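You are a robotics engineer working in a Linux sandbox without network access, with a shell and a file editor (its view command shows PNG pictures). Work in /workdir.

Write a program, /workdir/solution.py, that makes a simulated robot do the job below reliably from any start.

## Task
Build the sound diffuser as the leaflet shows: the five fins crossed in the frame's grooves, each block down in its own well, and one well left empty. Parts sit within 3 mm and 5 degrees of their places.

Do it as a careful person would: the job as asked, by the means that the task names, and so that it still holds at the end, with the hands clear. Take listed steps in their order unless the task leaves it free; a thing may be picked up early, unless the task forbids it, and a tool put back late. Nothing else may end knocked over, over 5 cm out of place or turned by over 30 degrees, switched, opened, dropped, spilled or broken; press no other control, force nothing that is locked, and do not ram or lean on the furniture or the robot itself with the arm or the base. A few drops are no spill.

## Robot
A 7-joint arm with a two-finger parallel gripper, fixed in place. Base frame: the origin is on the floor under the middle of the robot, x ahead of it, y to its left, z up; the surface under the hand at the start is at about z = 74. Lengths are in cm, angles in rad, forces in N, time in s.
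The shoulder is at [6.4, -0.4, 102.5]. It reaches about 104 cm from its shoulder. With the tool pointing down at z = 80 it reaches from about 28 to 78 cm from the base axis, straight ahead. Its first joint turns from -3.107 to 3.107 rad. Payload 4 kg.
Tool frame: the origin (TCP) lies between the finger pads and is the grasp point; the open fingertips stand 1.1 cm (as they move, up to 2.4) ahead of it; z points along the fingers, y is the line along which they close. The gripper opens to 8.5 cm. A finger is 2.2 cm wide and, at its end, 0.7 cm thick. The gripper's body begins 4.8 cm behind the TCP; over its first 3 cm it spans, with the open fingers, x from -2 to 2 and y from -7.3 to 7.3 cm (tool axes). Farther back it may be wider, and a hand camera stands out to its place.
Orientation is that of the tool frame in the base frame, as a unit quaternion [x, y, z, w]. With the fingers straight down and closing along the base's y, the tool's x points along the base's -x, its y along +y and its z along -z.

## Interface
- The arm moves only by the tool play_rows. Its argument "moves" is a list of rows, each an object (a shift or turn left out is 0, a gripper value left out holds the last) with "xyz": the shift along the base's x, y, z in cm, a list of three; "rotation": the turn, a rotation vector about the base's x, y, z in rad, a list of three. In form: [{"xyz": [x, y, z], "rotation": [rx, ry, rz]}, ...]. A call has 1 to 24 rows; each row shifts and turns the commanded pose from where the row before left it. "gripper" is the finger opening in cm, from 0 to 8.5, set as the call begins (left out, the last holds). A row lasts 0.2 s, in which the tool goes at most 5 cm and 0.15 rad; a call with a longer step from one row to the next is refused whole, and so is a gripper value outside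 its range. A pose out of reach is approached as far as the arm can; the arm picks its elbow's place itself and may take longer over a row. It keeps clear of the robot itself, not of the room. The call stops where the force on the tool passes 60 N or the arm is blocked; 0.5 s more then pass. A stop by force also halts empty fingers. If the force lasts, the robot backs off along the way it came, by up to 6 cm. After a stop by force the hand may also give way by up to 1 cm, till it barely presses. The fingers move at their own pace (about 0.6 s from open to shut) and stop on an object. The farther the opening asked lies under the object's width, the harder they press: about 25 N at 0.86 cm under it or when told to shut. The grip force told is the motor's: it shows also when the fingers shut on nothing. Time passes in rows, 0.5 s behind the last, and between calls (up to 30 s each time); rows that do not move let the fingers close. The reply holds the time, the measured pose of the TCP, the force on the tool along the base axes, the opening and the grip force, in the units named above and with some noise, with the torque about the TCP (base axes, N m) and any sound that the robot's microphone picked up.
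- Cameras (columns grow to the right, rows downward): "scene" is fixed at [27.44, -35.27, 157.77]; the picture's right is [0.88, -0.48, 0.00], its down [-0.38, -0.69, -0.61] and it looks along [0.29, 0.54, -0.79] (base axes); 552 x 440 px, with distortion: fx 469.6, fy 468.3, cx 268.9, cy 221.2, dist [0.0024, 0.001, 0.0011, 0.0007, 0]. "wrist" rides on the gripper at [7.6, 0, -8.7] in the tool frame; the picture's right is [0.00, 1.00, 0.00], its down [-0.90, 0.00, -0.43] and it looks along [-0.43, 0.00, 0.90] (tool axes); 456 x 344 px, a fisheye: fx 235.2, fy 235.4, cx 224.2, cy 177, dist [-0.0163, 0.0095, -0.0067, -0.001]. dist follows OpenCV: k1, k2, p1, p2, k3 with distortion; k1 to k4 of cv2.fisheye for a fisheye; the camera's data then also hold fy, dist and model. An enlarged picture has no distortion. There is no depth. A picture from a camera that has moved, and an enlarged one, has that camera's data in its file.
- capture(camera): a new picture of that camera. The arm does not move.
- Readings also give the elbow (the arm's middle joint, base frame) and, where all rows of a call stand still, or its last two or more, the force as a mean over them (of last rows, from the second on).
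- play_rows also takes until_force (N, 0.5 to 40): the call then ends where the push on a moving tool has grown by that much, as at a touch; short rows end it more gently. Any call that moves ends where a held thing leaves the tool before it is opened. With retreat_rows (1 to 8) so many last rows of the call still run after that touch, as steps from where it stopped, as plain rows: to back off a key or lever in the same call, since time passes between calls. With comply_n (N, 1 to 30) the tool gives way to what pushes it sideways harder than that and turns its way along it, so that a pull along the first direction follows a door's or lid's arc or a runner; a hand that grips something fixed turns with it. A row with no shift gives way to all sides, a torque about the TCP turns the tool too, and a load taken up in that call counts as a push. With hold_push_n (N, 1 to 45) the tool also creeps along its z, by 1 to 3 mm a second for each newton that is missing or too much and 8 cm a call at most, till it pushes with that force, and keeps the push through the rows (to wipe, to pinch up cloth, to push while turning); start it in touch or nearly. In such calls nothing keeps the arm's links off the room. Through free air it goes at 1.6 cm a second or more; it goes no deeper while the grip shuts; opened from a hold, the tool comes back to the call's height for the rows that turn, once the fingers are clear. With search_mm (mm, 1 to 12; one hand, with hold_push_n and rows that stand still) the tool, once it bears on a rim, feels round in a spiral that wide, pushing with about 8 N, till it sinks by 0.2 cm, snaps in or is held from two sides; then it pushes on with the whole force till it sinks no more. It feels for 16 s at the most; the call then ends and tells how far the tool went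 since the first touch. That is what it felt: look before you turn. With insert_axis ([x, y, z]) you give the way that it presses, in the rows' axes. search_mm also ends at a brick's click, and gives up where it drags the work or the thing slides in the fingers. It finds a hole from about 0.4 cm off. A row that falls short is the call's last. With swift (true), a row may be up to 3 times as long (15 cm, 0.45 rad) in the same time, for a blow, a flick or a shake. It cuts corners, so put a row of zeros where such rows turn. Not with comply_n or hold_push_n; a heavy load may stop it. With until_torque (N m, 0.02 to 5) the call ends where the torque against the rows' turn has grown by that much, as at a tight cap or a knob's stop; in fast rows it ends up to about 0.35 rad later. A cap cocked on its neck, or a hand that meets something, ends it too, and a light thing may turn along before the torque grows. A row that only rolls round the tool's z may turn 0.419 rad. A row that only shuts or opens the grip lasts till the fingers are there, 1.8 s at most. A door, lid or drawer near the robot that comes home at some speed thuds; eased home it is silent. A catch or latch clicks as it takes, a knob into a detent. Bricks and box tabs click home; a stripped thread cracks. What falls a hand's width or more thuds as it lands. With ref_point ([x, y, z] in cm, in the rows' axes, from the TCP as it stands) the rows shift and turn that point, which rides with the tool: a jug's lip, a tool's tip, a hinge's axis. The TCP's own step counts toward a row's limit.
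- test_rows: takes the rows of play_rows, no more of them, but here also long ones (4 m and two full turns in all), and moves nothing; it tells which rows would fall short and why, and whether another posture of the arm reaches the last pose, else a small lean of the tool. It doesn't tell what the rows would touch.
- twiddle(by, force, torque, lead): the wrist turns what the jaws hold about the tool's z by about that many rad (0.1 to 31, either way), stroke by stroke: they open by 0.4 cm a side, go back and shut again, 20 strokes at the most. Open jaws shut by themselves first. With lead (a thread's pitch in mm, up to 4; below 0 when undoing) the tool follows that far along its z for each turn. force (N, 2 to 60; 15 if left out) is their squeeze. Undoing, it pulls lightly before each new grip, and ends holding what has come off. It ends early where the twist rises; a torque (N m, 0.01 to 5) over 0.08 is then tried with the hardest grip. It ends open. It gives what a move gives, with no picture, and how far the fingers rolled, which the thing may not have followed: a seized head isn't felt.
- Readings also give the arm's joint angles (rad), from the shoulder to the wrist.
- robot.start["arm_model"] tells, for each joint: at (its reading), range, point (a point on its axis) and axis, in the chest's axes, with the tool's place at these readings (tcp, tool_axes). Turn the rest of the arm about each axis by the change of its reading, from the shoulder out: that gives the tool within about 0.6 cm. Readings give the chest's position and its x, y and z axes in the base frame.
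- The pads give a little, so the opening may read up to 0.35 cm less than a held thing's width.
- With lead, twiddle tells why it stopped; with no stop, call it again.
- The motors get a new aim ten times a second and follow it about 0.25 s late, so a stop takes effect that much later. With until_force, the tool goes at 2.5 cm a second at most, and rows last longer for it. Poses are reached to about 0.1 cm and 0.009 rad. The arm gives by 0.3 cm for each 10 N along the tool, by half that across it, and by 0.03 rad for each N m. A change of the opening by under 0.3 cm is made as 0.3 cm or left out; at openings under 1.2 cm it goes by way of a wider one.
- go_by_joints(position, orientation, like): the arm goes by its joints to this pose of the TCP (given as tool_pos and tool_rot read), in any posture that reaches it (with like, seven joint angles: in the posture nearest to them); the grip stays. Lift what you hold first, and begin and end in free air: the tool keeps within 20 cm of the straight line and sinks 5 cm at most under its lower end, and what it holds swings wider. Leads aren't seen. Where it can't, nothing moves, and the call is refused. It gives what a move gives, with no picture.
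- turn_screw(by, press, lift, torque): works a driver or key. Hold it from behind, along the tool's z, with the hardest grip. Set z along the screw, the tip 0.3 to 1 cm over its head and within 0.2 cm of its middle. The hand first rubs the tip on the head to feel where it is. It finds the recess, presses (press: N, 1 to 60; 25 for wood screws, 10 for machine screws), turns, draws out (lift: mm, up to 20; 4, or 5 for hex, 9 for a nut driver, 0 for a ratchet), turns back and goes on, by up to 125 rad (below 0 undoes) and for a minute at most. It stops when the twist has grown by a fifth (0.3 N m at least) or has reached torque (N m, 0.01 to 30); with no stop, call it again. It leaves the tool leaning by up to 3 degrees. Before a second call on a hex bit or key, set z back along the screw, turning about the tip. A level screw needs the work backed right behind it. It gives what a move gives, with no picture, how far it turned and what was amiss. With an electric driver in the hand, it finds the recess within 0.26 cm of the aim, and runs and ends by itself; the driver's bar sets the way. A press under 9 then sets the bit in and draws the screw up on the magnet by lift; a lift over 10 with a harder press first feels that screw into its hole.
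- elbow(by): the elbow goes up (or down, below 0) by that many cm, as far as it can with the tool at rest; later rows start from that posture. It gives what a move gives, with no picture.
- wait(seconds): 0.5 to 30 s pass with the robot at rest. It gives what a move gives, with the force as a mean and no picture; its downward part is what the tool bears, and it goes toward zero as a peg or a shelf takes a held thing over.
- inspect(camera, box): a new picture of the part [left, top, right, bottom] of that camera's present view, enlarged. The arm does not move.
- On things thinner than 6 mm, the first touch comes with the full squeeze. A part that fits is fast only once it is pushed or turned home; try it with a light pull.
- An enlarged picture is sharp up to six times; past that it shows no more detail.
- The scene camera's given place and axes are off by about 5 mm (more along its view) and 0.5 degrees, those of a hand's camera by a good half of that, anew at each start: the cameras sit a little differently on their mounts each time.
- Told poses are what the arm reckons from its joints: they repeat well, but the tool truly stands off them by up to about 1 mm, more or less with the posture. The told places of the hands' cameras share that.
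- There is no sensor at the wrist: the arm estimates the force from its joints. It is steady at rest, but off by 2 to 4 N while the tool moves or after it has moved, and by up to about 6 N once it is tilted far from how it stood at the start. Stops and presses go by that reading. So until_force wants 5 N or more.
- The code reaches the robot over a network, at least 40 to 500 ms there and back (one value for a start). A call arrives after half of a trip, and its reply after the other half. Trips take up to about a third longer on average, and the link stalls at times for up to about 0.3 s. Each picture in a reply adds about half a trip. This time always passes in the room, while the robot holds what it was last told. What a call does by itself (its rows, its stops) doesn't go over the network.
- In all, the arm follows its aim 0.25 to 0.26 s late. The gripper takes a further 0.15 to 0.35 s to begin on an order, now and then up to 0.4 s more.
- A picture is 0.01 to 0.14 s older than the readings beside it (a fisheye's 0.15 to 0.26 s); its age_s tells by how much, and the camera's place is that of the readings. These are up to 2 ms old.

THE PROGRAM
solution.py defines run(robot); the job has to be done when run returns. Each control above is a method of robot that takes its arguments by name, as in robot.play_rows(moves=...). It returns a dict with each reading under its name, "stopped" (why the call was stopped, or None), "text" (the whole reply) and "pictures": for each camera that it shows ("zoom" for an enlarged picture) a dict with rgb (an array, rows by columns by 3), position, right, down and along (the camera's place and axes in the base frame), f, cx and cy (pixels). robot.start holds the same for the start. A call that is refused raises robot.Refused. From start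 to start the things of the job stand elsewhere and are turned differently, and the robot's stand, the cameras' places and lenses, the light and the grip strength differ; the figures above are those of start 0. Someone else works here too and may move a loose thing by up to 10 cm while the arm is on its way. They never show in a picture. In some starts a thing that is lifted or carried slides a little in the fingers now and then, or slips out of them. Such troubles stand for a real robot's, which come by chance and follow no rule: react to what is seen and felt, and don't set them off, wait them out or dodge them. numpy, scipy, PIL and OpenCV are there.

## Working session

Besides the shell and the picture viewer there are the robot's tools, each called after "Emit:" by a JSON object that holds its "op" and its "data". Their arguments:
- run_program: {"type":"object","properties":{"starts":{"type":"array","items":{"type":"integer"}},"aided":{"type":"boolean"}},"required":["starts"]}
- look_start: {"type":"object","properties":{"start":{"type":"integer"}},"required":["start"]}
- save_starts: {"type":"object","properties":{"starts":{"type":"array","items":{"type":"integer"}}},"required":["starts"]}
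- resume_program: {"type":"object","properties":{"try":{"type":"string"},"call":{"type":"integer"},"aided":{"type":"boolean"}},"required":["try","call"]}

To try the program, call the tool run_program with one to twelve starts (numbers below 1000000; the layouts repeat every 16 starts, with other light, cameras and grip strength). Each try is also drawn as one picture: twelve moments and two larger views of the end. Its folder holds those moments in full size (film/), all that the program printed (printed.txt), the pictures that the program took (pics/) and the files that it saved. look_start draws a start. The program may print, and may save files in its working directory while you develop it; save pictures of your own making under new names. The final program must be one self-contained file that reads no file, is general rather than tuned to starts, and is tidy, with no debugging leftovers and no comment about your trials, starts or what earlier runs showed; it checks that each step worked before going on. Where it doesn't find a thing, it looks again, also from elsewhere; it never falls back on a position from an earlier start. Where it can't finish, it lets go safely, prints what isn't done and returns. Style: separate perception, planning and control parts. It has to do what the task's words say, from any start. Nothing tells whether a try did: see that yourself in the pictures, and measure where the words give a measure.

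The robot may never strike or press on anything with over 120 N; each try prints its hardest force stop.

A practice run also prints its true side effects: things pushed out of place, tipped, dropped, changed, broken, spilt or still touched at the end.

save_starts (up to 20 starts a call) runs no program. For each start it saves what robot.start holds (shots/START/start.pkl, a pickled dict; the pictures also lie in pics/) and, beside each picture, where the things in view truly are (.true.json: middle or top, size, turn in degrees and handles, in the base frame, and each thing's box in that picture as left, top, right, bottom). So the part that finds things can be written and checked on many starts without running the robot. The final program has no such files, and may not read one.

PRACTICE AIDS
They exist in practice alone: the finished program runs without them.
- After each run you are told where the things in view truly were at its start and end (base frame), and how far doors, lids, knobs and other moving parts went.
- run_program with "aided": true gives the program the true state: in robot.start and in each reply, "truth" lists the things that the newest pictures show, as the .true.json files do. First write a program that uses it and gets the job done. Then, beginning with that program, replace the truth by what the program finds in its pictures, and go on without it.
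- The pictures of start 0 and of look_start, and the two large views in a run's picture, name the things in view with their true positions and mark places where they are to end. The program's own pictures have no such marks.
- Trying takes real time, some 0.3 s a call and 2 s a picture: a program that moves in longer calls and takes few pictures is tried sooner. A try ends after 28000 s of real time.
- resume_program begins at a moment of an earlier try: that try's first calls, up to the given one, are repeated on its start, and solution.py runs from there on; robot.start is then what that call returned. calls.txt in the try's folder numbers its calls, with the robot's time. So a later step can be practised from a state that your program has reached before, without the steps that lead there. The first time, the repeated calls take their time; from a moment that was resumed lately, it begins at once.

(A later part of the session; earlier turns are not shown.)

```bash
cd /workdir; cat src/p6_control.py src/p7_job.py
```

```text
# ======================================================================================================
# Control
# ======================================================================================================

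class Arm:
    """Moves the hand, works the fingers and takes pictures."""

    def __init__(self, robot):
        self.robot = robot
        self.mounts = {"wrist": pose(), "scene": pose()}    # how each camera truly sits on its mount
        self.holding = None                                 # the width of what is in the fingers
        self._read(robot.start)
        self.aim = self.tool                                # where the rows played so far have sent the hand

    def _read(self, reply):
        self.tool = pose(reply["tool_pos"], Rotation.from_quat(reply["tool_rot"]).as_matrix())
        self.opening, self.joints = reply["opening"], np.array(reply["joint angles"])
        self.elbow, self.stopped = np.array(reply["elbow"]), reply["stopped"]
        self.force = np.array(reply["contact_force"])

    def _play(self, path, **options):
        """Plays a path in as many calls as it takes, until one is stopped."""
        for first in range(0, len(path), 24):
            poses = [self.aim, *path[first:first + 24]]
            rows = [{"xyz": (b[:3, 3] - a[:3, 3]).tolist(), "rotation": turn_vector(b[:3, :3] @ a[:3, :3].T).tolist()}
                    for a, b in zip(poses, poses[1:])]
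            try:
                self._read(self.robot.play_rows(moves=rows, **options))
            except self.robot.Refused as refusal:
                raise Trouble(f"a move was refused: {refusal}")
            self.aim = poses[-1]
            if self.stopped:
                passed = [between(a, b, share) for a, b in zip(poses, poses[1:]) for share in np.linspace(0, 1, 21)]
                self.aim = min(passed, key=lambda tool: np.dot(apart(tool, self.tool), [1, 10]))
                note("      stopped:", self.stopped[:90], self.force, np.array(apart(self.aim, self.tool)))
            if np.dot(apart(self.aim, self.tool), [1, 10]) > 0.9:
                note("      off aim", np.array(apart(self.aim, self.tool)), self.joints)
                self.aim = self.tool
            if self.holding and self.opening < self.holding - min(0.5, 0.6 * self.holding):
                self.holding = None
                raise Trouble("the part slipped out of the fingers")
            if self.stopped:
                return

    def follow(self, *legs):
        """Follows lists of poses through free air, with a pause at the end of each."""
        path = []
        for leg in filter(None, legs):
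            for tool in leg:
                path += steps(path[-1] if path else self.aim, tool, 4.0, 0.14)
            path += [leg[-1]]
        self._play(path)
        if self.stopped or (path and apart(self.tool, path[-1])[0] > 1.0):
            raise Trouble(f"the arm fell short: {self.stopped}")
        self.aim = between(self.aim, self.tool, 0.25)

    def feel(self, target, force, pace=0.5):
        """Moves slowly and stops at a touch. Tells whether it was stopped."""
        self._play(steps(self.aim, target, pace, 0.04), until_force=force)
        return bool(self.stopped)

    def settle(self, target, points):
        """Brings points of the hand exactly over their places; the joints stick, so it may take a few runs."""
        for _ in range(5):
            above = shifted(target, 0.5 * Z)
            self.follow(steps(self.aim, above, 0.6, 0.04), steps(above, target, 0.25, 0.04))
            miss = np.abs(carry(self.tool, points) - carry(target, points))[:, :2].max()
            note("        miss", (carry(self.tool, points) - carry(target, points))[[0, -1], :2].ravel() * 100)
            if miss < 0.035:
                break
        note("      settle", _ + 1, round(miss, 3))

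    def sway(self, start, end, across, along):
        """Goes slowly from start to end, swaying to and fro by two shifts, so that a held part drops into its gap."""
        shares = np.arange(1, 49) / 48
        waves = np.sin(2 * np.pi * np.outer(shares, [8, 3])) * ramp(shares, 1.0, 0.75)[:, None]
        self._play([shifted(between(start, end, share), wave @ [across, along]) for share, wave in zip(shares, waves)],
                   until_force=25)

    def open(self, opening):
        self.holding = None
        self._play([self.aim] * 2, gripper=float(opening))

    def shut(self, least, most):
        """Grips a thing whose width lies between these. Tells whether it is there."""
        self._play([self.aim] * 5, gripper=max(least - 1.0, 0.0))
        if least - min(0.4, 0.6 * least) < self.opening < most + 0.4:
            self.holding = least
        return bool(self.holding)

    def _by_joints(self, tool, like):
        try:
            self._read(self.robot.go_by_joints(position=tool[:3, 3].tolist(), like=like,
                                               orientation=Rotation.from_matrix(tool[:3, :3]).as_quat().tolist()))
        except self.robot.Refused:
            return False
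        self.aim = self.tool
        return True

    def go_home(self, azimuth):
        """From free air well over the table into the plain posture, with the elbow up and the wrist untwisted."""
        home = home_pose(azimuth)
        if self.joints[5] < 0:          # a wrist that is bent backward can only be unwound while it is straight
            straight = pose(wrist(home) - 6 * unit((home[:3, 3] - SHOULDER) * [1, 1, 0]), home[:3, :3] @ turn(1.25 * Y))
            straight = straight @ pose(HAND_LENGTH * Z)
            self.follow([straight])
            self._by_joints(straight @ pose(-HAND_LENGTH * Z) @ spun(-0.25 * Y) @ pose(HAND_LENGTH * Z), [-azimuth, 0.1, 0, 1.8, 0, 0.3, 0])
        if not self._by_joints(home, [-azimuth, 0.3, 0, 1.45, 0, 1.4, 0]):
            self.follow([home])

    def crooked(self):
        """Whether the posture has drifted from the plain one that the plans count on."""
        sideways = np.cross(Z, unit((wrist(self.tool) - SHOULDER) * [1, 1, 0])) @ (self.elbow - SHOULDER)
        return abs(sideways) > 9 or self.joints[5] < 0 or abs(self.joints[4]) > 2.2

    def _hiding(self, camera):
        """The boxes of the robot that may hide things from a camera."""
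        hand = [box.grown(np.array([0.25, 0.05, 0.25])).moved(self.tool) for box in hand_boxes(self.opening)]
        if camera == "wrist":
            return hand[:1 - len(HAND_BODY)]
        joints = [SHOULDER - 30 * Z, SHOULDER, self.elbow, wrist(self.tool)]
        return hand + [limb(a, b, 6.0) for a, b in zip(joints, joints[1:])]

    def look(self, camera, points=None):
        """A view of all that the camera sees, or enlarged around some points."""
        if points is None:
            picture = self.robot.capture(camera=camera)["pictures"][camera]
        else:
            whole = dict(self.robot.start["pictures"][camera])
            if camera == "wrist":
                right, down, along, position = (self.tool @ CAMERA_ON_HAND)[:3].T
                whole.update(right=right, down=down, along=along, position=position)
            view, border = View(whole, self.mounts[camera]), np.array([70, 0] if camera == "wrist" else [0, 0])
            pixels = view.project(points)
            low = np.clip(pixels.min(0) - 5, border, view.size - border - 30)
            high = np.clip(pixels.max(0) + 5, low + 30, view.size - border)
            picture = self.robot.inspect(camera=camera, box=[int(v) for v in (*low, *high)])["pictures"]["zoom"]
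        return View(picture, self.mounts[camera], self._hiding(camera))


# ======================================================================================================
# The job
# ======================================================================================================

# Where the wrist camera looks from and to, as seen from the frame; in calibration, with its turn about the sight line
CALIBRATION_VIEWS = [((6, 0, 22), 0), ((0, 9, 22), 1.5), ((-7, 4, 22), 2.3), ((0, -9, 22), -1.5), ((-8, -8, 19), -2.3)]
SURVEY_VIEWS = [((3, -8, 28), (0, -20, 0), 0.9), ((2, -34, 26), (-4, -22, 0), -0.3), ((-20, -26, 27), (-14, -22, 0), -1.3),
                ((-16, -8, 32), (-16, -2, 0), -1.5), ((6, 8, 30), (8, 22, 0), -1.5), ((-22, 14, 28), (-20, 24, 0), -1.5),
                ((-6, 24, 34), (-16, 24, 0), 0), ((12, 26, 32), (16, 32, 0), 0), ((0, 46, 30), (8, 32, 0), 1.0),
                ((-24, 42, 28), (-18, 28, 0), 0.8)]
SURVEY_OFFSETS = [(0, 0, 0), (4, -6, -3)]


class Job:
    def __init__(self, robot):
        self.arm = Arm(robot)
        self.room = None
        self.palettes = {}
        self.slots = []
        self.load = None            # the part in the fingers, with its pose as seen from the hand
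        self.load_views = []        # wrist views of the load since it last moved in the fingers, as seen from the hand
        self.just_surveyed = False

    # ---- getting about

    def travel(self, target):
        """Goes to a pose by a clear route, with whatever the hand holds."""
        boxes = hand_boxes(self.arm.opening) + ([self.load.box] if self.load else [])
        route = plan_route(self.arm.aim, target, boxes, self.room)
        if not route:
            raise Trouble("found no clear way for the hand")
        self.arm.follow(*route)

    def straighten(self):
        """Takes the empty hand home and the arm into its plain posture."""
        arm, home = self.arm, self.room.home()
        try:
            self.travel(home)
        except Trouble:
            arm.feel(drawn_in(shifted(arm.aim, max(0, home[2, 3] - arm.aim[2, 3]) * Z)), 25)
        arm.go_home(bearing(home[:3, 3]))

    def view_from(self, eye, target, yaw=None):
        """Takes the wrist camera to a viewpoint. Tells whether there was one within reach."""
        tool = plan_view(eye, target, hand_yaw(self.arm.aim) if yaw is None else yaw, self.room)
        if tool is not None:
            self.travel(tool)
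        return tool is not None

    def glance(self, camera):
        return self.palettes[camera].mark(self.arm.look(camera))

    # ---- finding things

    def locate_frame(self):
        """Finds the frame roughly: in the scene picture, or else from the hand over several parts of the table."""
        fit = find_frame(self.arm.look("scene"))
        for azimuth in (0, 0.5, -0.5, 1.0, -1.0):
            if fit.score > 0.45:
                self.arm.go_home(bearing(fit.pose[:3, 3]))
                return fit.pose
            self.arm.go_home(azimuth)
            self.arm.follow([self.arm.aim @ spun(0.5 * Y)])
            fit = max((find_frame(self.arm.look(camera)) for camera in ("scene", "wrist")), key=lambda fit: fit.score)
        raise Trouble("did not find the frame")

    def calibrate(self):
        """Finds the frame exactly, and by it the true places of both cameras."""
        arm, frame = self.arm, self.locate_frame()
        self.room = room = Room(frame, clutter=[Box.between([-45, -60, -5], [35, 60, 8.5]).moved(frame),
                                                Box.between([20, -30, -5], [40, 30, 22]).moved(frame)])
        self.view_from(carry(frame, [-4, 0, 27]), frame[:3, 3])
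        room.frame = find_frame(arm.look("wrist")).pose
        room.clutter[0] = Box.between([-45, -60, -5], [35, 60, 6.5]).moved(frame)
        views, outline = [], carry(room.frame, FRAME.hull.grown(0.5).corners())
        for eye, yaw in CALIBRATION_VIEWS:
            if self.view_from(carry(room.frame, eye), room.frame[:3, 3], bearing(room.frame[:3, 3]) + yaw):
                views.append(arm.look("wrist", outline))
        arm.mounts["wrist"], room.frame, score = calibrate_mount(views, room.frame)
        note("frame", room.frame[:3, 3], round(score, 2), len(views), "mount", arm.mounts["wrist"][:3, 3])
        if score < 0.5:
            raise Trouble("could not measure the frame")
        for azimuth in (0.7, -0.7, 0):
            self.travel(home_pose(bearing(room.frame[:3, 3]) + azimuth))
            view = arm.look("scene", carry(room.frame, FRAME.hull.grown(4).corners()))
            fit = fit_pose(FRAME, [view], place_frame(view, room.frame, 3).pose, [1, 1, 1, 0.01, 0.01, 0.02], 0.5)
            note("scene", fit.pose[:3, 3] - room.frame[:3, 3], round(fit.score, 2), fit.count)
            if fit.score > 0.6:
                arm.mounts["scene"] = inverse(view.camera) @ room.frame @ inverse(fit.pose) @ view.camera
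                break

    def read_leaflet(self):
        """Finds the leaflet and reads from it which block goes where."""
        room = self.room
        for side in (-14, -5, -22, 4):
            self.view_from(carry(room.frame, [4, side, 30]), carry(room.frame, [10, side + 4, 0]), heading(-room.frame[:3, 1]))
            views = {camera: self.arm.look(camera) for camera in ("wrist", "scene")}
            self.palettes = {camera: Palette([view], room.frame) for camera, view in views.items()}
            fit = find_leaflet(list(views.values()), room.frame)
            plans = [read_plan(views[camera], self.palettes[camera], fit.pose) for camera in views]
            note("leaflet", carry(inverse(room.frame), fit.pose[:3, 3]), round(fit.score, 2), [bool(plan) for plan in plans])
            plans = [plan for plan in plans if plan]
            if fit.score > 0.45 and plans and plans[0] == plans[-1]:
                room.leaflet, room.clutter = fit.pose, room.clutter[:1]
                self.slots = slots_in_order(plans[0])
                return
        raise Trouble("could not read the leaflet")

    def survey(self):
        """Looks over the whole table for the parts that are not in yet; again from elsewhere if any is in doubt."""
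        room, arm, views = self.room, self.arm, []
        arm.open(FULL_OPENING)
        for offset in SURVEY_OFFSETS:
            room.clutter = [Box.between([-45, -60, -5], [35, 60, 8.5]).moved(room.frame)]
            views += [arm.look("wrist") for eye, target, yaw in SURVEY_VIEWS
                      if self.view_from(carry(room.frame, np.add(eye, offset)), carry(room.frame, target),
                                        bearing(carry(room.frame, eye)) + yaw)]
            self.palettes["wrist"] = Palette(views, room.frame)
            if self.take_stock([self.palettes["wrist"].mark(view) for view in views] + [self.glance("scene")]):
                break
        self.just_surveyed = True

    def take_stock(self, views):
        """Notes where the parts are, by views from all round. Tells whether each was found beyond doubt."""
        room = self.room
        known = room.walls() + [part.box for part in room.placed.values()]
        for slot in self.open_slots()[:1]:
            part = fit_seated(slot, views, room.frame, known, 0.06)
            if part:
                room.placed[slot] = part
                known.append(part.box)
        known.append(LEAFLET.hull.moved(room.leaflet))
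        wanted, volume = Counter(slot.kind for slot in self.open_slots()), Volume(views, room.frame, known)
        blocks, in_doubt = find_blocks(volume, views, wanted, known)
        sure = all(any(old.kind == block.kind and apart(old.pose, block.pose)[0] < 0.4 for old in room.loose)
                   for block in in_doubt)
        for block in blocks:
            volume.forget(block.box.grown(1.0), ["dark"])
        known += [block.box for block in blocks]
        fins = find_fins(volume, views, {kind: wanted[kind] for kind in FIN_LENGTH}, known)
        room.loose = [settled(part, room.frame) for part in blocks + fins]
        room.clutter, room.bare_spots = find_clutter(volume, blocks), find_bare_spots(views, room.frame)
        keep("survey", views, room)
        return sure and len(room.loose) == wanted.total()

    def open_slots(self):
        return [slot for slot in self.slots if slot not in self.room.placed]

    def check_parts(self):
        """Raises Trouble if a loose part that should be in plain view has gone."""
        room, views = self.room, [self.glance("wrist"), self.glance("scene")]
        for part in room.loose:
            if has_gone(part, views, room.walls() + room.parts(part)):
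                raise Trouble(f"a {part.kind} part is not where it was")

    # ---- handling parts

    def pick(self, move):
        """Takes hold of a part and lifts it."""
        arm, room, grasp = self.arm, self.room, move.grasp
        target = move.origin @ grasp.tool
        arm.open(move.opening)
        self.travel(move.stand_off())
        if not self.just_surveyed:
            self.check_parts()
        self.just_surveyed = False
        arm.feel(target, 10 if grasp.margin > 0 else 20)
        if apart(arm.tool, target)[0] > 0.5:
            raise Trouble("the fingers met something on the way down")
        if not arm.shut(*([grasp.width] * 2 if grasp.square else (FIN_THICKNESS, DEPTH))):
            raise Trouble("the fingers did not close on the part")
        self.load = Part(move.part.kind, centred(inverse(arm.tool) @ move.origin, grasp))
        room.loose.remove(move.part)
        self.lift()
        self.load_views = []
        if move.slot and self.load.kind in FIN_LENGTH:        # its ends show best here, away from the frame
            self.load_views = [arm.look("wrist", self.load_points()).realign(arm.tool, pose())]

    def load_points(self):
        return self.load.box.moved(self.arm.tool).grown(0.6).skin(2.0)

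    def lift(self):
        """Raises the held part off what it stands on, and out of the frame."""
        arm = self.arm
        box = self.load.box.moved(arm.tool)
        inside = gaps([box], [FRAME.hull.moved(self.room.frame)])[0] < 0
        height = max(2, self.room.frame[2, 3] + 0.5 - box.corners()[:, 2].min()) if inside else 2
        if arm.feel(drawn_in(shifted(arm.aim, height * Z)), 15):
            raise Trouble("the part does not come up")

    def let_go(self):
        """Opens the fingers and draws them away. Gives the part as it was left."""
        arm, left = self.arm, Part(self.load.kind, self.arm.tool @ self.load.pose, 0.5)
        arm.open(arm.opening + 0.8)
        self.load = None
        arm.feel(drawn_in(backed_off(arm.aim, 4)), 15)
        return left

    def gauge(self, frame=None):
        """Measures the held part anew. Given about where the frame is, gives it as the wrist camera has it from here."""
        arm, room, load = self.arm, self.room, self.load
        box, others, points = load.box.moved(arm.tool), room.parts(), self.load_points()
        views = [arm.look("wrist", points)]
        if frame is not None:
            points = np.concatenate([points, carry(frame, FRAME.hull.skin(4.0))])
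            views += [arm.look("wrist", points), arm.look("scene", points)]
            frame, from_afar = align_on_frame(views[1], views[2], frame, room.frame, others + [box])
            views = views[:2] if from_afar is None else views
        else:
            views.append(arm.look("scene", points))
        fit = fit_held(load, arm.tool, views, others + room.walls(), 0.06 if frame is None else 0.03)
        keep("gauge", views, (load, arm.tool, frame, fit.pose, others))
        if load.kind in FIN_LENGTH and frame is not None:
            earlier = [view.realign(pose(), arm.tool) for view in self.load_views]
            keep("earlier", earlier, None)
            unmoved = fit_unmoved(load, arm.tool, views, earlier, others + room.walls())
            note("      unmoved", round(unmoved.score, 2), round(fit.score, 2), (inverse(unmoved.pose) @ fit.pose)[:3, 3], turn_vector((inverse(unmoved.pose) @ fit.pose)[:3, :3]) * 1000)
            fit, earlier = (unmoved, earlier[:3]) if unmoved.score > fit.score - 0.05 else (fit, [])
            self.load_views = [view.realign(arm.tool, pose()) for view in earlier + views[:1]]
        change = inverse(load.pose) @ inverse(arm.tool) @ fit.pose
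        note("    held", change[:3, 3], turn_vector(change[:3, :3]) * 1000, round(fit.score, 2), fit.count, len(views))
        if fit.score < 0.3:
            raise Trouble("the part is not to be seen in the fingers")
        load.pose = inverse(arm.tool) @ fit.pose
        return frame

    def set_down(self, goal, measure):
        """Stands or lays the held part on a resting place."""
        arm = self.arm
        self.travel(drawn_in(shifted(goal, 2 * Z) @ inverse(self.load.pose)))
        if measure:
            self.gauge()
        arm.follow([shifted(goal, 1.0 * Z) @ inverse(self.load.pose)])
        if not arm.feel(shifted(arm.aim, -3 * Z), 8, 0.3):
            raise Trouble("found nothing to set the part on")
        note("    set down", (arm.tool @ self.load.pose - goal)[:3, 3])
        arm.feel(shifted(arm.aim, 0.1 * Z), 20)
        self.room.loose.append(settled(self.let_go(), self.room.frame))

    def insert(self, move):
        """Puts the held part into its slot, measuring it against the frame before each stage of the way."""
        arm, room, load, slot = self.arm, self.room, self.load, move.slot
        seat = shifted(inverse(room.frame) @ move.goal, play_offset(slot, room))
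        foot = load.shape.hull.corners()[::2]

        def tool_at(depth):
            return frame @ shifted(seat, (DEPTH - depth) * Z) @ inverse(load.pose)

        def depths():
            return -carry(inverse(frame) @ arm.tool @ load.pose, foot)[:, 2]

        frame, clear = room.frame, hover_height(slot, room)
        self.travel(drawn_in(tool_at(-clear)))
        frame = self.gauge(frame)
        for attempt in range(6):
            if np.isinf(strain(tool_at(-0.5), 0.1)):
                raise Trouble("the part has turned too far in the fingers")
            arm.follow([drawn_in(tool_at(min(depths().max(), -0.6)))])
            if arm.feel(tool_at(-0.5), 8):
                note("    met something above the rim", depths())
                arm.feel(drawn_in(shifted(arm.aim, Z)), 25)
                frame = self.gauge(frame)
                continue
            if attempt or clear > 1.2 or slot.kind in FIN_LENGTH:
                frame = self.gauge(frame)
            arm.settle(tool_at(-0.35), carry(load.pose, foot))
            along, across = (0.16 + 0.04 * min(attempt, 3)) * (frame @ seat)[:3, :2].T
            for top, bottom in tight_passes(slot.kind, attempt):
                arm.feel(tool_at(top), 12, 0.2)
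                arm.sway(tool_at(top), tool_at(bottom), across, along)
                frame = self.gauge(frame)
                note("    stage", bottom, depths(), arm.force)
                if depths().min() < bottom - 0.45:
                    break
            else:
                arm.feel(tool_at(DEPTH + 0.6), 8, 0.25)
                note("    down", attempt, depths(), arm.force)
                if depths().max() > DEPTH - 0.3:
                    arm.feel(shifted(arm.aim, 0.15 * Z), 20)
                    self.let_go()
                    return
            arm.feel(shifted(arm.aim, (depths().max() + 0.8) * Z), 25)
            frame = self.gauge(frame)
        raise Trouble(f"the {slot} does not go in")

    def confirm(self, slot):
        """Looks whether a part sits in its slot, and notes how it sits."""
        arm, room = self.arm, self.room
        box = SHAPES[slot.kind].hull.moved(room.frame @ slot.nominal())
        arm.follow([drawn_in(shifted(arm.aim, 3 * Z))])
        arm.open(FULL_OPENING)
        points = np.concatenate([box.corners(), carry(room.frame, FRAME.hull.skin(4.0))])
        views = [arm.look("wrist", points), arm.look("scene", points)]
        frame, from_afar = align_on_frame(*views, room.frame, room.frame, room.parts() + [box])
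        if from_afar is not None:
            room.track(from_afar)
        part = fit_seated(slot, views[:1] if from_afar is None else views, frame, room.walls() + room.parts())
        keep("confirm", views, (slot, frame, part))
        if not part:
            raise Trouble(f"the {slot} does not sit right")
        room.placed[slot] = replace(part, pose=room.frame @ inverse(frame) @ part.pose)

    def put_away(self):
        """Puts the held part on a resting place; if there is no way there, lowers it till it bears and lets go."""
        arm = self.arm
        try:
            self.lift()
            held = replace(self.load, pose=arm.tool @ self.load.pose)
            self.set_down(plan_rest(held, arm.tool, arm.opening, self.room), measure=True)
        except Trouble as trouble:
            note("  put_away", trouble)
            if arm.holding:
                arm.feel(shifted(arm.aim, -30 * Z), 8)
                self.let_go()

    def withdraw(self):
        """Frees the hand and takes it home."""
        arm = self.arm
        if arm.holding:
            self.put_away()
        self.load = None
        arm.open(min(arm.opening + 0.8, FULL_OPENING))
        arm.feel(drawn_in(backed_off(arm.aim, 4)), 20)
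        arm.feel(drawn_in(shifted(arm.aim, max(0, self.room.frame[2, 3] + 14 - arm.aim[2, 3]) * Z)), 20)
        self.straighten()

    # ---- the whole

    def advance(self, slot):
        """Makes one carry toward filling a slot."""
        if self.arm.crooked():
            note("  crooked", self.arm.joints)
            self.straighten()
        move = plan_next(slot, self.room)
        note(slot, move.part.kind, move.part.pose[:3, 3], "pitch", round(np.degrees(np.arcsin(move.grasp.tool[0, 2]))), "at", move.grasp.tool[:3, 3],
             "cost", round(move.cost, 1), "" if move.slot else "PARK", "" if move.slot else move.goal[:3, 3])
        self.pick(move)
        if move.slot:
            self.insert(move)
            self.confirm(slot)
        else:
            self.set_down(move.goal, measure=move.grasp.square)
            if not move.grasp.square:
                self.survey()

    def build(self):
        """Follows the leaflet step by step; after any mishap, frees the hand and looks at everything again."""
        self.calibrate()
        self.read_leaflet()
        self.survey()
        self.room.clips = [clip.moved(fin.pose) for fin in self.room.loose for clip in CLIPS
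                           if fin.kind in FIN_LENGTH and fin.pose[2, 2] > 0.99]
        tries, upset = Counter(), False
        while self.open_slots():
            slot = self.open_slots()[0]
            tries[slot] += 1
            if tries[slot] > 14:
                raise Trouble(f"gave up on the {slot}")
            try:
                if upset:
                    self.withdraw()
                    self.survey()
                    upset = False
                else:
                    self.advance(slot)
            except Trouble as trouble:
                print(f"{slot}: {trouble}")
                upset = True
        self.straighten()


def run(robot):
    job = Job(robot)
    try:
        job.build()
    except Trouble as trouble:
        print(f"Stopped: {trouble}. Not done: {', '.join(map(str, job.open_slots())) or 'everything'}.")
        if job.room:
            job.withdraw()
```

```bash
cd /workdir; cat dev/dbg.py dev/x_par.py dev/x_drop.py dev/lib.py dev/t33.py dev/t34.py dev/t30.py dev/ed.py
```

```text
import pickle, time, traceback, copy, os
np.set_printoptions(precision=2, suppress=True, linewidth=220)
_LOG, _NOTES, _CALLS = [], [], []
def note(*a): _NOTES.append(' '.join(str(x) for x in a))
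def _pack(v): return dict({k: x for k, x in v.__dict__.items() if k not in ('likeness', 'clear', 'rgb', 'hand')}, rgb=v.rgb.astype(np.uint8), hand=[(b.pose, b.half) for b in v.hand])
def _plain(x):
    if isinstance(x, (Part, Box, Slot, Room)): return ('@', type(x).__name__, _plain(dict(x.__dict__)))
    if isinstance(x, dict): return {(_plain(k) if not isinstance(k, Slot) else (k.kind, k.index)): _plain(v) for k, v in x.items()}
    if isinstance(x, (list, tuple)): return [_plain(v) for v in x]
    return copy.deepcopy(x)
_R = []
def keep(tag, views, extra):
    _LOG.append((tag, [_pack(v) for v in views], _plain(extra), _R[0].truth, len(_NOTES)))
    if tag == 'survey':
        note('survey', len(views), len(extra.loose), 'clutter', len(extra.clutter), 'spots', len(extra.bare_spots))
        for p in extra.loose: note('   ', p.kind, p.pose[:3, 3], round(np.degrees(np.arccos(np.clip(p.pose[2, 2], -1, 1)))), round(p.score, 2))
class _Spy:
    def __init__(s, r): s.r, s.n, s.truth, s.start, s.Refused = r, 0, None, r.start, r.Refused
    def __getattr__(s, name):
        def call(**k):
            out = getattr(s.r, name)(**k); s.n += 1
            if out.get('truth'): s.truth = out['truth']
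            t = out.get('text', '')
            if 'joint angles' in out: _CALLS.append((s.n, name, len(k.get('moves', [])), out['tool_pos'], out['tool_rot'], out['joint angles'], out['elbow'], out['contact_force'], out['opening'], out['stopped'], len(_NOTES), out['torque']))
            for w in ('thud', 'click', 'heard', 'sound'):
                if w in t.lower(): note('      SOUND', [l for l in t.split('\n') if w in l.lower()][0][:150]); break
            if 'search_mm' in k: note('      ', t[:300].replace('\n', ' '))
            return out
        return call
_run = run
_print = print
def print(*a): note('!!', *a, '[call %d]' % _R[0].n); _print(*a)
def run(robot):
    _R.append(_Spy(robot)); t = time.time()
    try: _run(_R[0])
    except Exception: note(traceback.format_exc()); _print(traceback.format_exc()[-500:])
    note('calls', _R[0].n, 'time', round(time.time() - t), 'cpu', round(time.process_time()))
    open('notes.txt', 'w').write('\n'.join(_NOTES) + '\n')
    pickle.dump(_CALLS, open('calls.pkl', 'wb'))
    pickle.dump(_LOG, open('log.pkl', 'wb'))
_SEED,_AMONG,_DROPS,_UNTIL,_SURVEYS=1,16,5,16,11

_travel, _D = Job.travel, {}
def _t(self, target):
    if 'rng' not in _D:
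        _D['rng'] = np.random.default_rng(int(self.arm.robot.start['pictures']['scene']['rgb'].sum()) + _SEED)
        _D['left'] = set(_D['rng'].choice(_AMONG, _DROPS, replace=False).tolist())
    n = len(self.room.placed)
    if self.load and n in _D['left']:
        _D['left'].discard(n)
        route = plan_route(self.arm.aim, target, hand_boxes(self.arm.opening) + [self.load.box], self.room)
        path = [self.arm.aim] + sum(route, []); k = int(max(0, _D['rng'].uniform(-0.3, 1)) * len(path))
        self.arm.follow(path[:k + 1])
        note('    DROP at', carry(inverse(self.room.frame) @ self.arm.tool @ self.load.pose, [0, 0, 0]))
        self.arm.open(self.arm.holding + 0.6)
        raise Trouble('DROPPED')
    return _travel(self, target)
Job.travel = _t
_adv = Job.advance
class _Done(Exception): pass
def _a(self, slot):
    if len(self.room.placed) >= _UNTIL: raise _Done()
    return _adv(self, slot)
Job.advance = _a
_survey = Job.survey
def _s(self):
    _D['n'] = _D.get('n', 0) + 1
    if _D['n'] > _SURVEYS: raise _Done()
    return _survey(self)
Job.survey = _s
_run2 = _run
def _run(robot):
    try: _run2(robot)
    except _Done: pass
import glob,pickle,os,time
_src=''.join(open(f).read() for f in sorted(glob.glob('/workdir/src/p*.py')))
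open('/workdir/dev/_all.py','w').write(_src)
exec(compile(_src,'/workdir/dev/_all.py','exec'))
np.set_printoptions(precision=3,suppress=True,linewidth=200)
def draw(view,shape,T,im=None,scale=2,col=(0,255,0),blockers=()):
    if im is None: im=cv2.resize(view.rgb[...,::-1].astype(np.uint8),None,fx=scale,fy=scale,interpolation=cv2.INTER_CUBIC)
    s=EdgeSearch(view,shape,T,0.1,blockers)
    if s.count:
        s.match(T,0.045)
        for p,m in zip(view.project(s.start),s.merit):
            q=(p+.5)*scale-.5
            cv2.circle(im,(int(q[0]*16),int(q[1]*16)),16,col if m>.25 else (0,0,255),-1,cv2.LINE_AA,4)
    return im
def wire(view,box,im,scale=2,col=(255,0,255)):
    c=box.corners()
    for i in range(8):
        for j in (1,2,4):
            if not i&j:
                p=((view.project(np.linspace(c[i],c[i|j],6))+.5)*scale-.5)
                cv2.polylines(im,[(p*16).astype(np.int32)],False,col,1,cv2.LINE_AA,4)
    return im
def big(view,scale=2): return cv2.resize(view.rgb[...,::-1].astype(np.uint8),None,fx=scale,fy=scale,interpolation=cv2.INTER_CUBIC)
def sheet(ims,cols,name='a'):
    h=max(i.shape[0] for i in ims); w=max(i.shape[1] for i in ims)
    out=np.zeros((h*((len(ims)+cols-1)//cols),w*cols,3),np.uint8)
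    for k,i in enumerate(ims): out[k//cols*h:k//cols*h+i.shape[0],k%cols*w:k%cols*w+i.shape[1]]=i if i.ndim==3 else i[...,None]
    cv2.imwrite(f'/workdir/pics/{name}.png',out)
SURVEYS=sorted(glob.glob('/workdir/runs/00[56]_*/log.pkl'))
def load(f):
    L=pickle.load(open(f,'rb'))
    fins=[t['centre'] for t in L[0][3] if 'fin' in t['name']]
    return L,pose([max(f[0] for f in fins)-9,fins[0][1]+24,78.1])
def truth_blocks(L):
    d={}
    for t,p,r,tr in L:
        for x in tr or []:
            if 'block' in x['name']: d[(x['name'],tuple(np.round(x['centre'],0)))]=x
    return list(d.values())
def calib(L,F):
    return calibrate_mount([WV(p,None,8.5) for t,p,r,tr in L if t=='frame'],shifted(F,.15*Z))[:2]

def WV(p,mount,opening):
    told=View(p).camera; tool=told@inverse(CAMERA_ON_HAND)
    return View(p,mount,[b.grown(.2).moved(tool) for b in finger_boxes(round(opening,1))+HAND_BODY[:1]])
def _un(x):
    if isinstance(x,tuple) and len(x)==3 and x[0]=='@':
        cls=globals()[x[1]]; d={k:_un(v) for k,v in x[2].items()}
        if cls is Room: d['placed']={Slot(k[0],tuple(k[1])):v for k,v in d['placed'].items()}
        if cls is Slot: d['index']=tuple(d['index'])
        return cls(**d)
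    if isinstance(x,dict): return {k:_un(v) for k,v in x.items()}
    if isinstance(x,list): return [_un(v) for v in x]
    return x
def _view(d):
    v=View.__new__(View); v.__dict__.update(d); v.rgb=v.rgb.astype(np.float32); v.hand=[Box(*b) for b in v.hand]; v.likeness={}; return v
def rundir(k): return sorted(glob.glob(f'/workdir/runs/{k}'))[-1]
def log(k,tag=None): return [(t,[_view(d) for d in vs],_un(e),tr,n) for t,vs,e,tr,n in pickle.load(open(rundir(k)+'/log.pkl','rb')) if tag in (None,t)]
def calls(k): return pickle.load(open(rundir(k)+'/calls.pkl','rb'))
def note(*a): pass
def keep(*a): pass
COL={'teal':(255,255,0),'orange':(0,140,255),'brown':(255,0,255),'cream':(255,255,255),'dark':(0,160,0)}
def lk(v): return np.clip(sum(v.likeness[k][...,None]*np.array(c) for k,c in COL.items())*v.clear[...,None]+40*(1-v.clear[...,None]),0,255).astype(np.uint8)
exec(open('/workdir/dev/lib.py').read())
import sys
PLAN={}
for r,row in zip((2,1,0),('tcbo','ob.t','ctoc')):
    for c,k in zip((3,2,1,0),row):
        if k!='.': PLAN[r,c]={x[0]:x for x in BLOCK_LENGTH}[k]
def play(room,steps=6):
    slot=[s for s in slots_in_order(PLAN) if s not in room.placed][0]; out=[]
    for i in range(steps):
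        t0=time.time()
        try: m=plan_next(slot,room)
        except Trouble as e: out.append(f'{e} {time.time()-t0:.0f}s'); break
        out.append(f"{m.part.kind}{m.part.pose[:3,3].round(0)} {'IN' if m.slot else 'to '+str(m.goal[:3,3].round(0))} {'' if m.grasp.square else 'scoop'} w{m.grasp.width:.1f} c{m.cost:.1f} {time.time()-t0:.0f}s")
        room.loose.remove(m.part)
        if m.slot:
            room.placed[slot]=Part(m.part.kind,m.goal)
            if all(p.pose[2,2]>.99 for p in room.loose if p.kind in FIN_LENGTH): break
            slot=[s for s in slots_in_order(PLAN) if s not in room.placed][0]; continue
        g=m.goal
        if not m.grasp.square: g=pose([*g[:2,3],room.frame[2,3]-4.1],turn(heading(g[:3,0])*Z)@turn(np.pi/2*X))
        room.loose.append(Part(m.part.kind,g))
    print('\n'.join('    '+o for o in out),flush=True)
if __name__=='__main__':
  for a in sys.argv[1:]:
    k,i=a.split(':'); tag,views,room,tr,n=log(k,'survey')[int(i)]; print(a,[(p.kind,p.pose[:3,3].round(1),round(np.degrees(np.arccos(p.pose[2,2])))) for p in room.loose if p.kind in FIN_LENGTH and p.pose[2,2]<.99])
    play(room)
exec(open('/workdir/dev/t33.py').read().split("if __name__")[0])
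tag,views,room,tr,n=log('016_start3','survey')[-1]; room.loose=[settled(p,room.frame) for p in room.loose]; print(room.loose[-1]); play(room)
exec(open('/workdir/dev/lib.py').read())
def note(*a): print(*a)
S=log('013_start34','survey'); tag,views,room,tr,n=S[4]
W=[v for v in views if v.fisheye]; P=Palette(W,room.frame); [P.mark(v) for v in W]; sc=[v for v in views if not v.fisheye]; Palette(sc,room.frame).mark(sc[0])
known=room.walls()+[p.box for p in room.placed.values()]+[LEAFLET.hull.moved(room.leaflet)]
vol=Volume(views,room.frame,known)
for b in room.loose: vol.forget(b.box.grown(1.0),['dark'])
pts=vol.points[vol.colour['dark']>0.55]; print(len(pts))
lab,k=ndimage.label(vol.colour['dark']>0.55,np.ones((3,3,3)))
for i in range(1,k+1):
    q=vol.points[lab==i]
    if len(q)>8: print(len(q),q.min(0),q.max(0))
print(find_fins(vol,views,{'short':1,'long':0},known+[b.box for b in room.loose]))
sheet([np.hstack([big(v,0.7),cv2.resize(lk(v),None,fx=.7,fy=.7)]) for v in W],2)
def sub(f,a,b,c=1):
    f='/workdir/src/'+f; s=open(f).read(); assert a in s,(f,a); open(f,'w').write(s.replace(a,b,c))
def cut(f,a,b,new):
    f='/workdir/src/'+f; s=open(f).read(); i=s.index(a); j=s.index(b,i) if b else len(s); open(f,'w').write(s[:i]+new+s[j:])
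```

```bash
cd /workdir; ls runs/017_start6 runs/017_start6/film | head -60; grep -v "cand\|miss\|there?" runs/017_start6/printed.txt | cut -c1-220 | head -150
```

```text
runs/017_start6:
calls.pkl
calls.txt
film
film.png
log.pkl
notes.txt
pics
printed.txt
solution.py

runs/017_start6/film:
00_0s.png
01_63s.png
02_103s.png
03_197s.png
04_283s.png
05_435s.png
06_611s.png
07_806s.png
08_946s.png
09_1093s.png
10_1251s.png
11_1421s.png
long fin (0,): DROPPED
long fin (1,): found no part for the long fin (1,)
long fin (1,): the fingers did not close on the part
long fin (1,): found no part for the long fin (1,)
long fin (1,): the fingers did not close on the part
long fin (1,): found no part for the long fin (1,)
long fin (1,): the fingers did not close on the part
long fin (1,): found no part for the long fin (1,)
Stopped: gave up on the long fin (1,). Not done: long fin (1,), short fin (0,), short fin (1,), short fin (2,), cream block (0, 0), cream block (0, 3), cream block (2, 2), orange block (0, 1), orange block (1, 3), orange
```

```bash
cd /workdir; grep -v "miss\|there?\|    cream\|    teal\|    orange\|    brown\|cand [ctob]" runs/017_start6/notes.txt | cut -c1-200 | head -170
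```

```text
frame [60.77 14.13 78.36] 0.79 5 mount [0.15 0.35 0.02]
scene [ 1.36 -1.44 -0.38] 0.82 309
leaflet [25.84 -2.57  9.35] 0.67 [True, True]
    sits long fin (0,) [ 0.02 -0.03  0.08] [  3.05 -11.76 -13.73] 0.07 1055 11
      cand long [49.85 -9.93 76.32] 0.54 0.73 3.0
      cand short [64.85 -9.92 76.43] 0.56 0.82 3.0
      cand long [54.86 -9.93 76.32] 0.53 0.6 3.0
      cand short [69.88 -9.92 76.42] 0.53 0.59 3.0
      cand short [59.89 -9.91 76.32] 0.55 0.84 3.0
survey 11 16 clutter 46 spots 92
    long [49.85 -9.93 76.26] 0 0.54
    short [64.85 -9.92 76.26] 0 0.56
    long [54.86 -9.93 76.26] 0 0.53
    short [69.88 -9.92 76.26] 0 0.53
    short [59.89 -9.91 76.26] 0 0.55
long fin (0,) long [54.86 -9.93 76.26] pitch 0 at [0.   0.   1.64] cost 0.4  
    DROP at [ -5.23 -19.24   3.88]
!! long fin (0,): DROPPED [call 54]
    sits long fin (0,) [ 0.12  0.03 -0.07] [12.52  4.5   2.54] 0.06 1054 11
      cand long [57.56 -5.07 75.15] 0.61 0.68 0.34
      cand long [49.84 -9.98 76.33] 0.52 0.87 3.0
      cand short [64.84 -9.93 76.41] 0.55 0.82 3.0
      cand short [ 59.62 -10.1   76.66] 0.42 0.56 0.78
      cand short [69.88 -9.94 76.26] 0.53 0.64 3.0
survey 11 16 clutter 44 spots 92
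    long [57.56 -5.07 75.16] 90 0.61
    long [49.84 -9.98 76.26] 0 0.52
    short [64.84 -9.93 76.26] 0 0.55
    short [ 59.62 -10.1   77.2 ] 8 0.42
    short [69.88 -9.94 76.26] 0 0.53
long fin (0,) long [49.84 -9.98 76.26] pitch -10 at [0.42 0.   2.  ] cost 0.7  
      frame [ 0.   -0.04  0.09] [ 2.25 -3.5   0.72] 0.77 217 scene [-0.02  0.01 -0.  ] 0.82 215
      unmoved 0.59 0.64 [0.05 0.01 0.1 ] [6.   5.99 0.6 ]
    held [0.15 0.03 0.17] [-4.    4.57  0.88] 0.64 236 3
      frame [ 0.01 -0.02  0.  ] [ 1.03 -1.22  0.03] 0.76 216 scene [-0.01  0.01  0.  ] 0.82 215
      unmoved 0.61 0.62 [-0.02 -0.   -0.03] [-2.27 -0.13 -0.39]
    held [-0.04 -0.04 -0.01] [2.33 0.39 2.13] 0.61 244 3
      settle 5 0.09
      frame [-0.05 -0.03  0.02] [-0.37 -0.07  1.97] 0.76 197 scene [-0.05 -0.02  0.  ] 0.83 210
      unmoved 0.61 0.61 [-0.02 -0.   -0.02] [-2.09  1.72 -0.46]
    held [-0.03  0.   -0.02] [-0.43  0.49 -1.58] 0.61 236 3
    stage 0.7 [0.68 0.68 0.63 0.63] [-2.4  1.3  3.5]
      stopped: stopped in row 10: the force on the tool changed by as much as was asked; the commanded po [-2.4 -0.8  2.1] [0.03 0.  ]
    down 0 [2.56 2.56 2.53 2.53] [-2.4 -0.8  2.1]
      frame [-0.03 -0.05  0.06] [ 1.73 -3.41  1.42] 0.76 289 scene [-0.05 -0.02 -0.  ] 0.82 231
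    sits long fin (0,) [ 0.05 -0.    0.05] [-4.73 -0.33  0.7 ] 0.68 249 2
long fin (1,) long [57.56 -5.07 75.16] pitch 15 at [-3.64 -2.4   0.  ] cost 2.6 PARK [28.75 29.09 74.96]
      stopped: stopped in row 8: the force on the tool changed by as much as was asked; the commanded pos [-0.7 -1.2  3.1] [0.1 0. ]
    set down [-0.09  0.03 -0.72]
    sits long fin (1,) [-0.02 -0.01  0.17] [ 0.36  5.47 -1.66] 0.11 892 11
      cand short [64.85 -9.93 76.44] 0.55 0.94 3.0
      cand short [ 59.86 -10.    76.36] 0.55 0.9 3.0
      cand long [ 69.9  -12.17  76.25] 0.45 0.5 3.0
      cand short [56.14 12.32 80.84] 0.23 0.41 0.25
      cand short [28.55 31.36 73.99] 0.66 0.03 3.0
      cand short [58.44 12.36 76.93] 0.32 0.0 -0.3
      cand short [64.5  -9.83 81.81] 0.29 0.54 2.77
      cand short [56.5  11.34 87.06] 0.17 0.23 3.0
      cand short [63.71  8.26 79.79] 0.19 0.2 -1.56
      cand short [58.56 12.15 77.22] 0.43 0.0 -0.23
      cand short [55.3  14.12 80.69] 0.25 0.31 1.58
survey 11 14 clutter 43 spots 80
    short [64.85 -9.93 76.26] 0 0.55
    short [ 59.86 -10.    76.26] 0 0.55
    long [ 69.9  -12.17  76.57] 177 0.45
    sits long fin (1,) [-0.03 -0.03  0.17] [ 4.76  2.89 -4.87] 0.1 1755 21
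      cand long [28.36 29.14 74.  ] 0.67 0.11 3.0
      cand short [69.84 -9.96 76.54] 0.56 0.82 3.0
      cand short [64.85 -9.95 76.48] 0.57 0.93 3.0
      cand short [ 59.85 -10.01  76.41] 0.56 0.93 3.0
      cand long [55.96 15.15 80.51] 0.18 0.36 -0.86
      cand long [25.74 67.99 86.31] 0.15 0.22 3.0
      cand long [59.24 14.01 75.05] 0.25 0.16 -0.29
      cand long [26.79 67.47 86.65] 0.13 0.2 3.0
      cand long [43.45 74.66 82.13] 0.15 0.19 3.0
      cand long [34.01 72.72 85.05] 0.22 0.12 3.0
      cand long [24.11 68.04 82.62] 0.14 0.18 3.0
survey 21 14 clutter 44 spots 80
    short [69.84 -9.96 76.26] 0 0.56
    short [64.85 -9.95 76.26] 0 0.57
    short [ 59.85 -10.01  76.26] 0 0.56
!! long fin (1,): found no part for the long fin (1,) [call 176]
    sits long fin (1,) [-0.05 -0.07  0.19] [-6.85 -1.7  -0.63] 0.1 889 11
      cand short [64.83 -9.95 76.44] 0.53 0.9 3.0
      cand short [56.42 11.46 80.71] 0.23 0.45 1.42
      cand short [ 59.86 -10.01  76.35] 0.54 0.9 3.0
      cand short [69.87 -9.93 76.36] 0.51 0.66 3.0
      cand long [28.35 29.14 73.98] 0.68 0.03 3.0
      cand long [58.85 13.56 75.68] 0.32 0.16 -0.74
      cand long [55.   11.79 82.76] 0.19 0.28 -0.69
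      cand long [61.58  6.53 81.8 ] 0.19 0.2 0.17
      cand long [64.52 -7.62 81.54] 0.3 0.38 2.24
survey 11 15 clutter 45 spots 80
    short [64.83 -9.95 76.26] 0 0.53
    short [ 59.86 -10.01  76.26] 0 0.54
    short [69.87 -9.93 76.26] 0 0.51
    long [64.52 -7.62 81.54] 175 0.3
long fin (1,) long [64.52 -7.62 81.54] pitch 15 at [-0.63 -0.03 -0.74] cost 0.6 PARK [31.7  20.02 76.8 ]
!! long fin (1,): the fingers did not close on the part [call 208]
    sits long fin (1,) [ 0.   -0.03  0.13] [ 1.84  0.99 -0.84] 0.1 890 11
      cand short [64.83 -9.96 76.45] 0.55 0.91 3.0
      cand short [69.87 -9.94 76.38] 0.54 0.66 3.0
      cand short [55.68 11.88 81.5 ] 0.21 0.37 3.0
      cand short [ 59.84 -10.03  76.32] 0.55 0.86 3.0
      cand long [58.79 13.52 75.72] 0.31 0.17 -0.79
      cand long [28.36 29.15 73.98] 0.68 0.02 3.0
      cand long [64.6  -7.96 81.4 ] 0.27 0.43 2.5
      cand long [56.57 11.47 86.97] 0.17 0.18 3.0
      cand long [60.56  6.82 77.8 ] 0.22 0.16 -1.2
      cand long [61.64 -9.26 85.  ] 0.19 0.09 0.64
      cand long [56.67 19.28 83.84] 0.19 0.14 -0.77
survey 11 14 clutter 46 spots 80
    short [64.83 -9.96 76.26] 0 0.55
    short [69.87 -9.94 76.26] 0 0.54
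    short [ 59.84 -10.03  76.26] 0 0.55
    sits long fin (1,) [-0.02 -0.02  0.14] [ 8.25  0.59 -3.02] 0.1 1741 21
      cand short [69.83 -9.97 76.54] 0.56 0.8 3.0
      cand long [28.36 29.14 73.99] 0.67 0.03 3.0
      cand short [64.83 -9.97 76.48] 0.58 0.93 3.0
      cand short [ 59.84 -10.02  76.41] 0.56 0.92 3.0
      cand long [56.24 14.69 80.25] 0.18 0.35 -0.5
      cand long [24.83 68.98 85.17] 0.14 0.26 3.0
      cand long [59.16 14.67 75.06] 0.25 0.24 -0.79
      cand long [26.69 67.46 86.24] 0.15 0.22 3.0
      cand long [39.63 72.45 84.05] 0.13 0.12 3.0
      cand long [55.1 11.3 82.1] 0.19 0.18 -0.66
      cand long [27.71 71.25 85.46] 0.28 0.2 3.0
survey 21 14 clutter 44 spots 80
    short [69.83 -9.97 76.26] 0 0.56
    short [64.83 -9.97 76.26] 0 0.58
    short [ 59.84 -10.02  76.26] 0 0.56
!! long fin (1,): found no part for the long fin (1,) [call 257]
    sits long fin (1,) [-0.02 -0.08  0.17] [-4.07  0.73 -0.1 ] 0.1 883 11
      cand short [64.84 -9.93 76.42] 0.55 0.89 3.0
      cand short [56.39 11.37 80.6 ] 0.22 0.43 0.56
      cand short [59.87 -9.99 76.3 ] 0.53 0.87 3.0
      cand short [69.88 -9.93 76.3 ] 0.52 0.64 3.0
      cand long [58.9  13.56 75.61] 0.32 0.21 -0.76
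      cand long [28.36 29.14 73.98] 0.68 0.02 3.0
      cand long [ 64.49 -11.98  81.84] 0.3 0.4 2.34
survey 11 15 clutter 44 spots 80
    short [64.84 -9.93 76.26] 0 0.55
    short [59.87 -9.99 76.26] 0 0.53
    short [69.88 -9.93 76.26] 0 0.52
    long [ 64.49 -11.98  81.84] 175 0.3
long fin (1,) long [ 64.49 -11.98  81.84] pitch 15 at [-0.63 -0.04 -0.74] cost 0.6 PARK [31.7  20.02 76.7 ]
!! long fin (1,): the fingers did not close on the part [call 289]
    sits long fin (1,) [-0.02 -0.02  0.18] [ 4.82 -0.09 -4.42] 0.11 892 11
      cand short [64.83 -9.92 76.42] 0.55 0.92 3.0
      cand short [55.84 11.36 81.51] 0.22 0.46 1.94
      cand short [69.85 -9.93 76.4 ] 0.52 0.68 3.0
      cand short [ 59.85 -10.01  76.34] 0.54 0.88 3.0
      cand long [58.97 14.45 75.34] 0.32 0.27 -0.59
      cand long [28.36 29.13 74.  ] 0.69 0.07 3.0
      cand long [64.57 -7.94 81.52] 0.27 0.4 2.51
      cand long [56.65 11.2  87.12] 0.17 0.19 3.0
      cand long [60.46  6.8  77.78] 0.21 0.17 -1.23
      cand long [55.63 19.33 84.02] 0.23 0.13 -0.4
      cand long [58.74 12.16 80.96] 0.2 0.2 -0.0
survey 11 14 clutter 44 spots 80
    short [64.83 -9.92 76.26] 0 0.55
    short [69.85 -9.93 76.26] 0 0.52
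    short [ 59.85 -10.01  76.26] 0 0.54
    sits long fin (1,) [-0.02  0.01  0.19] [10.59  0.17 -7.46] 0.1 1757 21
      cand short [69.85 -9.97 76.52] 0.55 0.87 3.0
      cand long [28.36 29.13 74.  ] 0.68 0.1 3.0
      cand short [64.85 -9.96 76.45] 0.56 0.92 3.0
      cand short [ 59.85 -10.01  76.39] 0.55 0.92 3.0
      cand long [56.21 14.36 80.34] 0.19 0.35 -0.24
      cand long [24.13 69.9  84.74] 0.16 0.26 3.0
```

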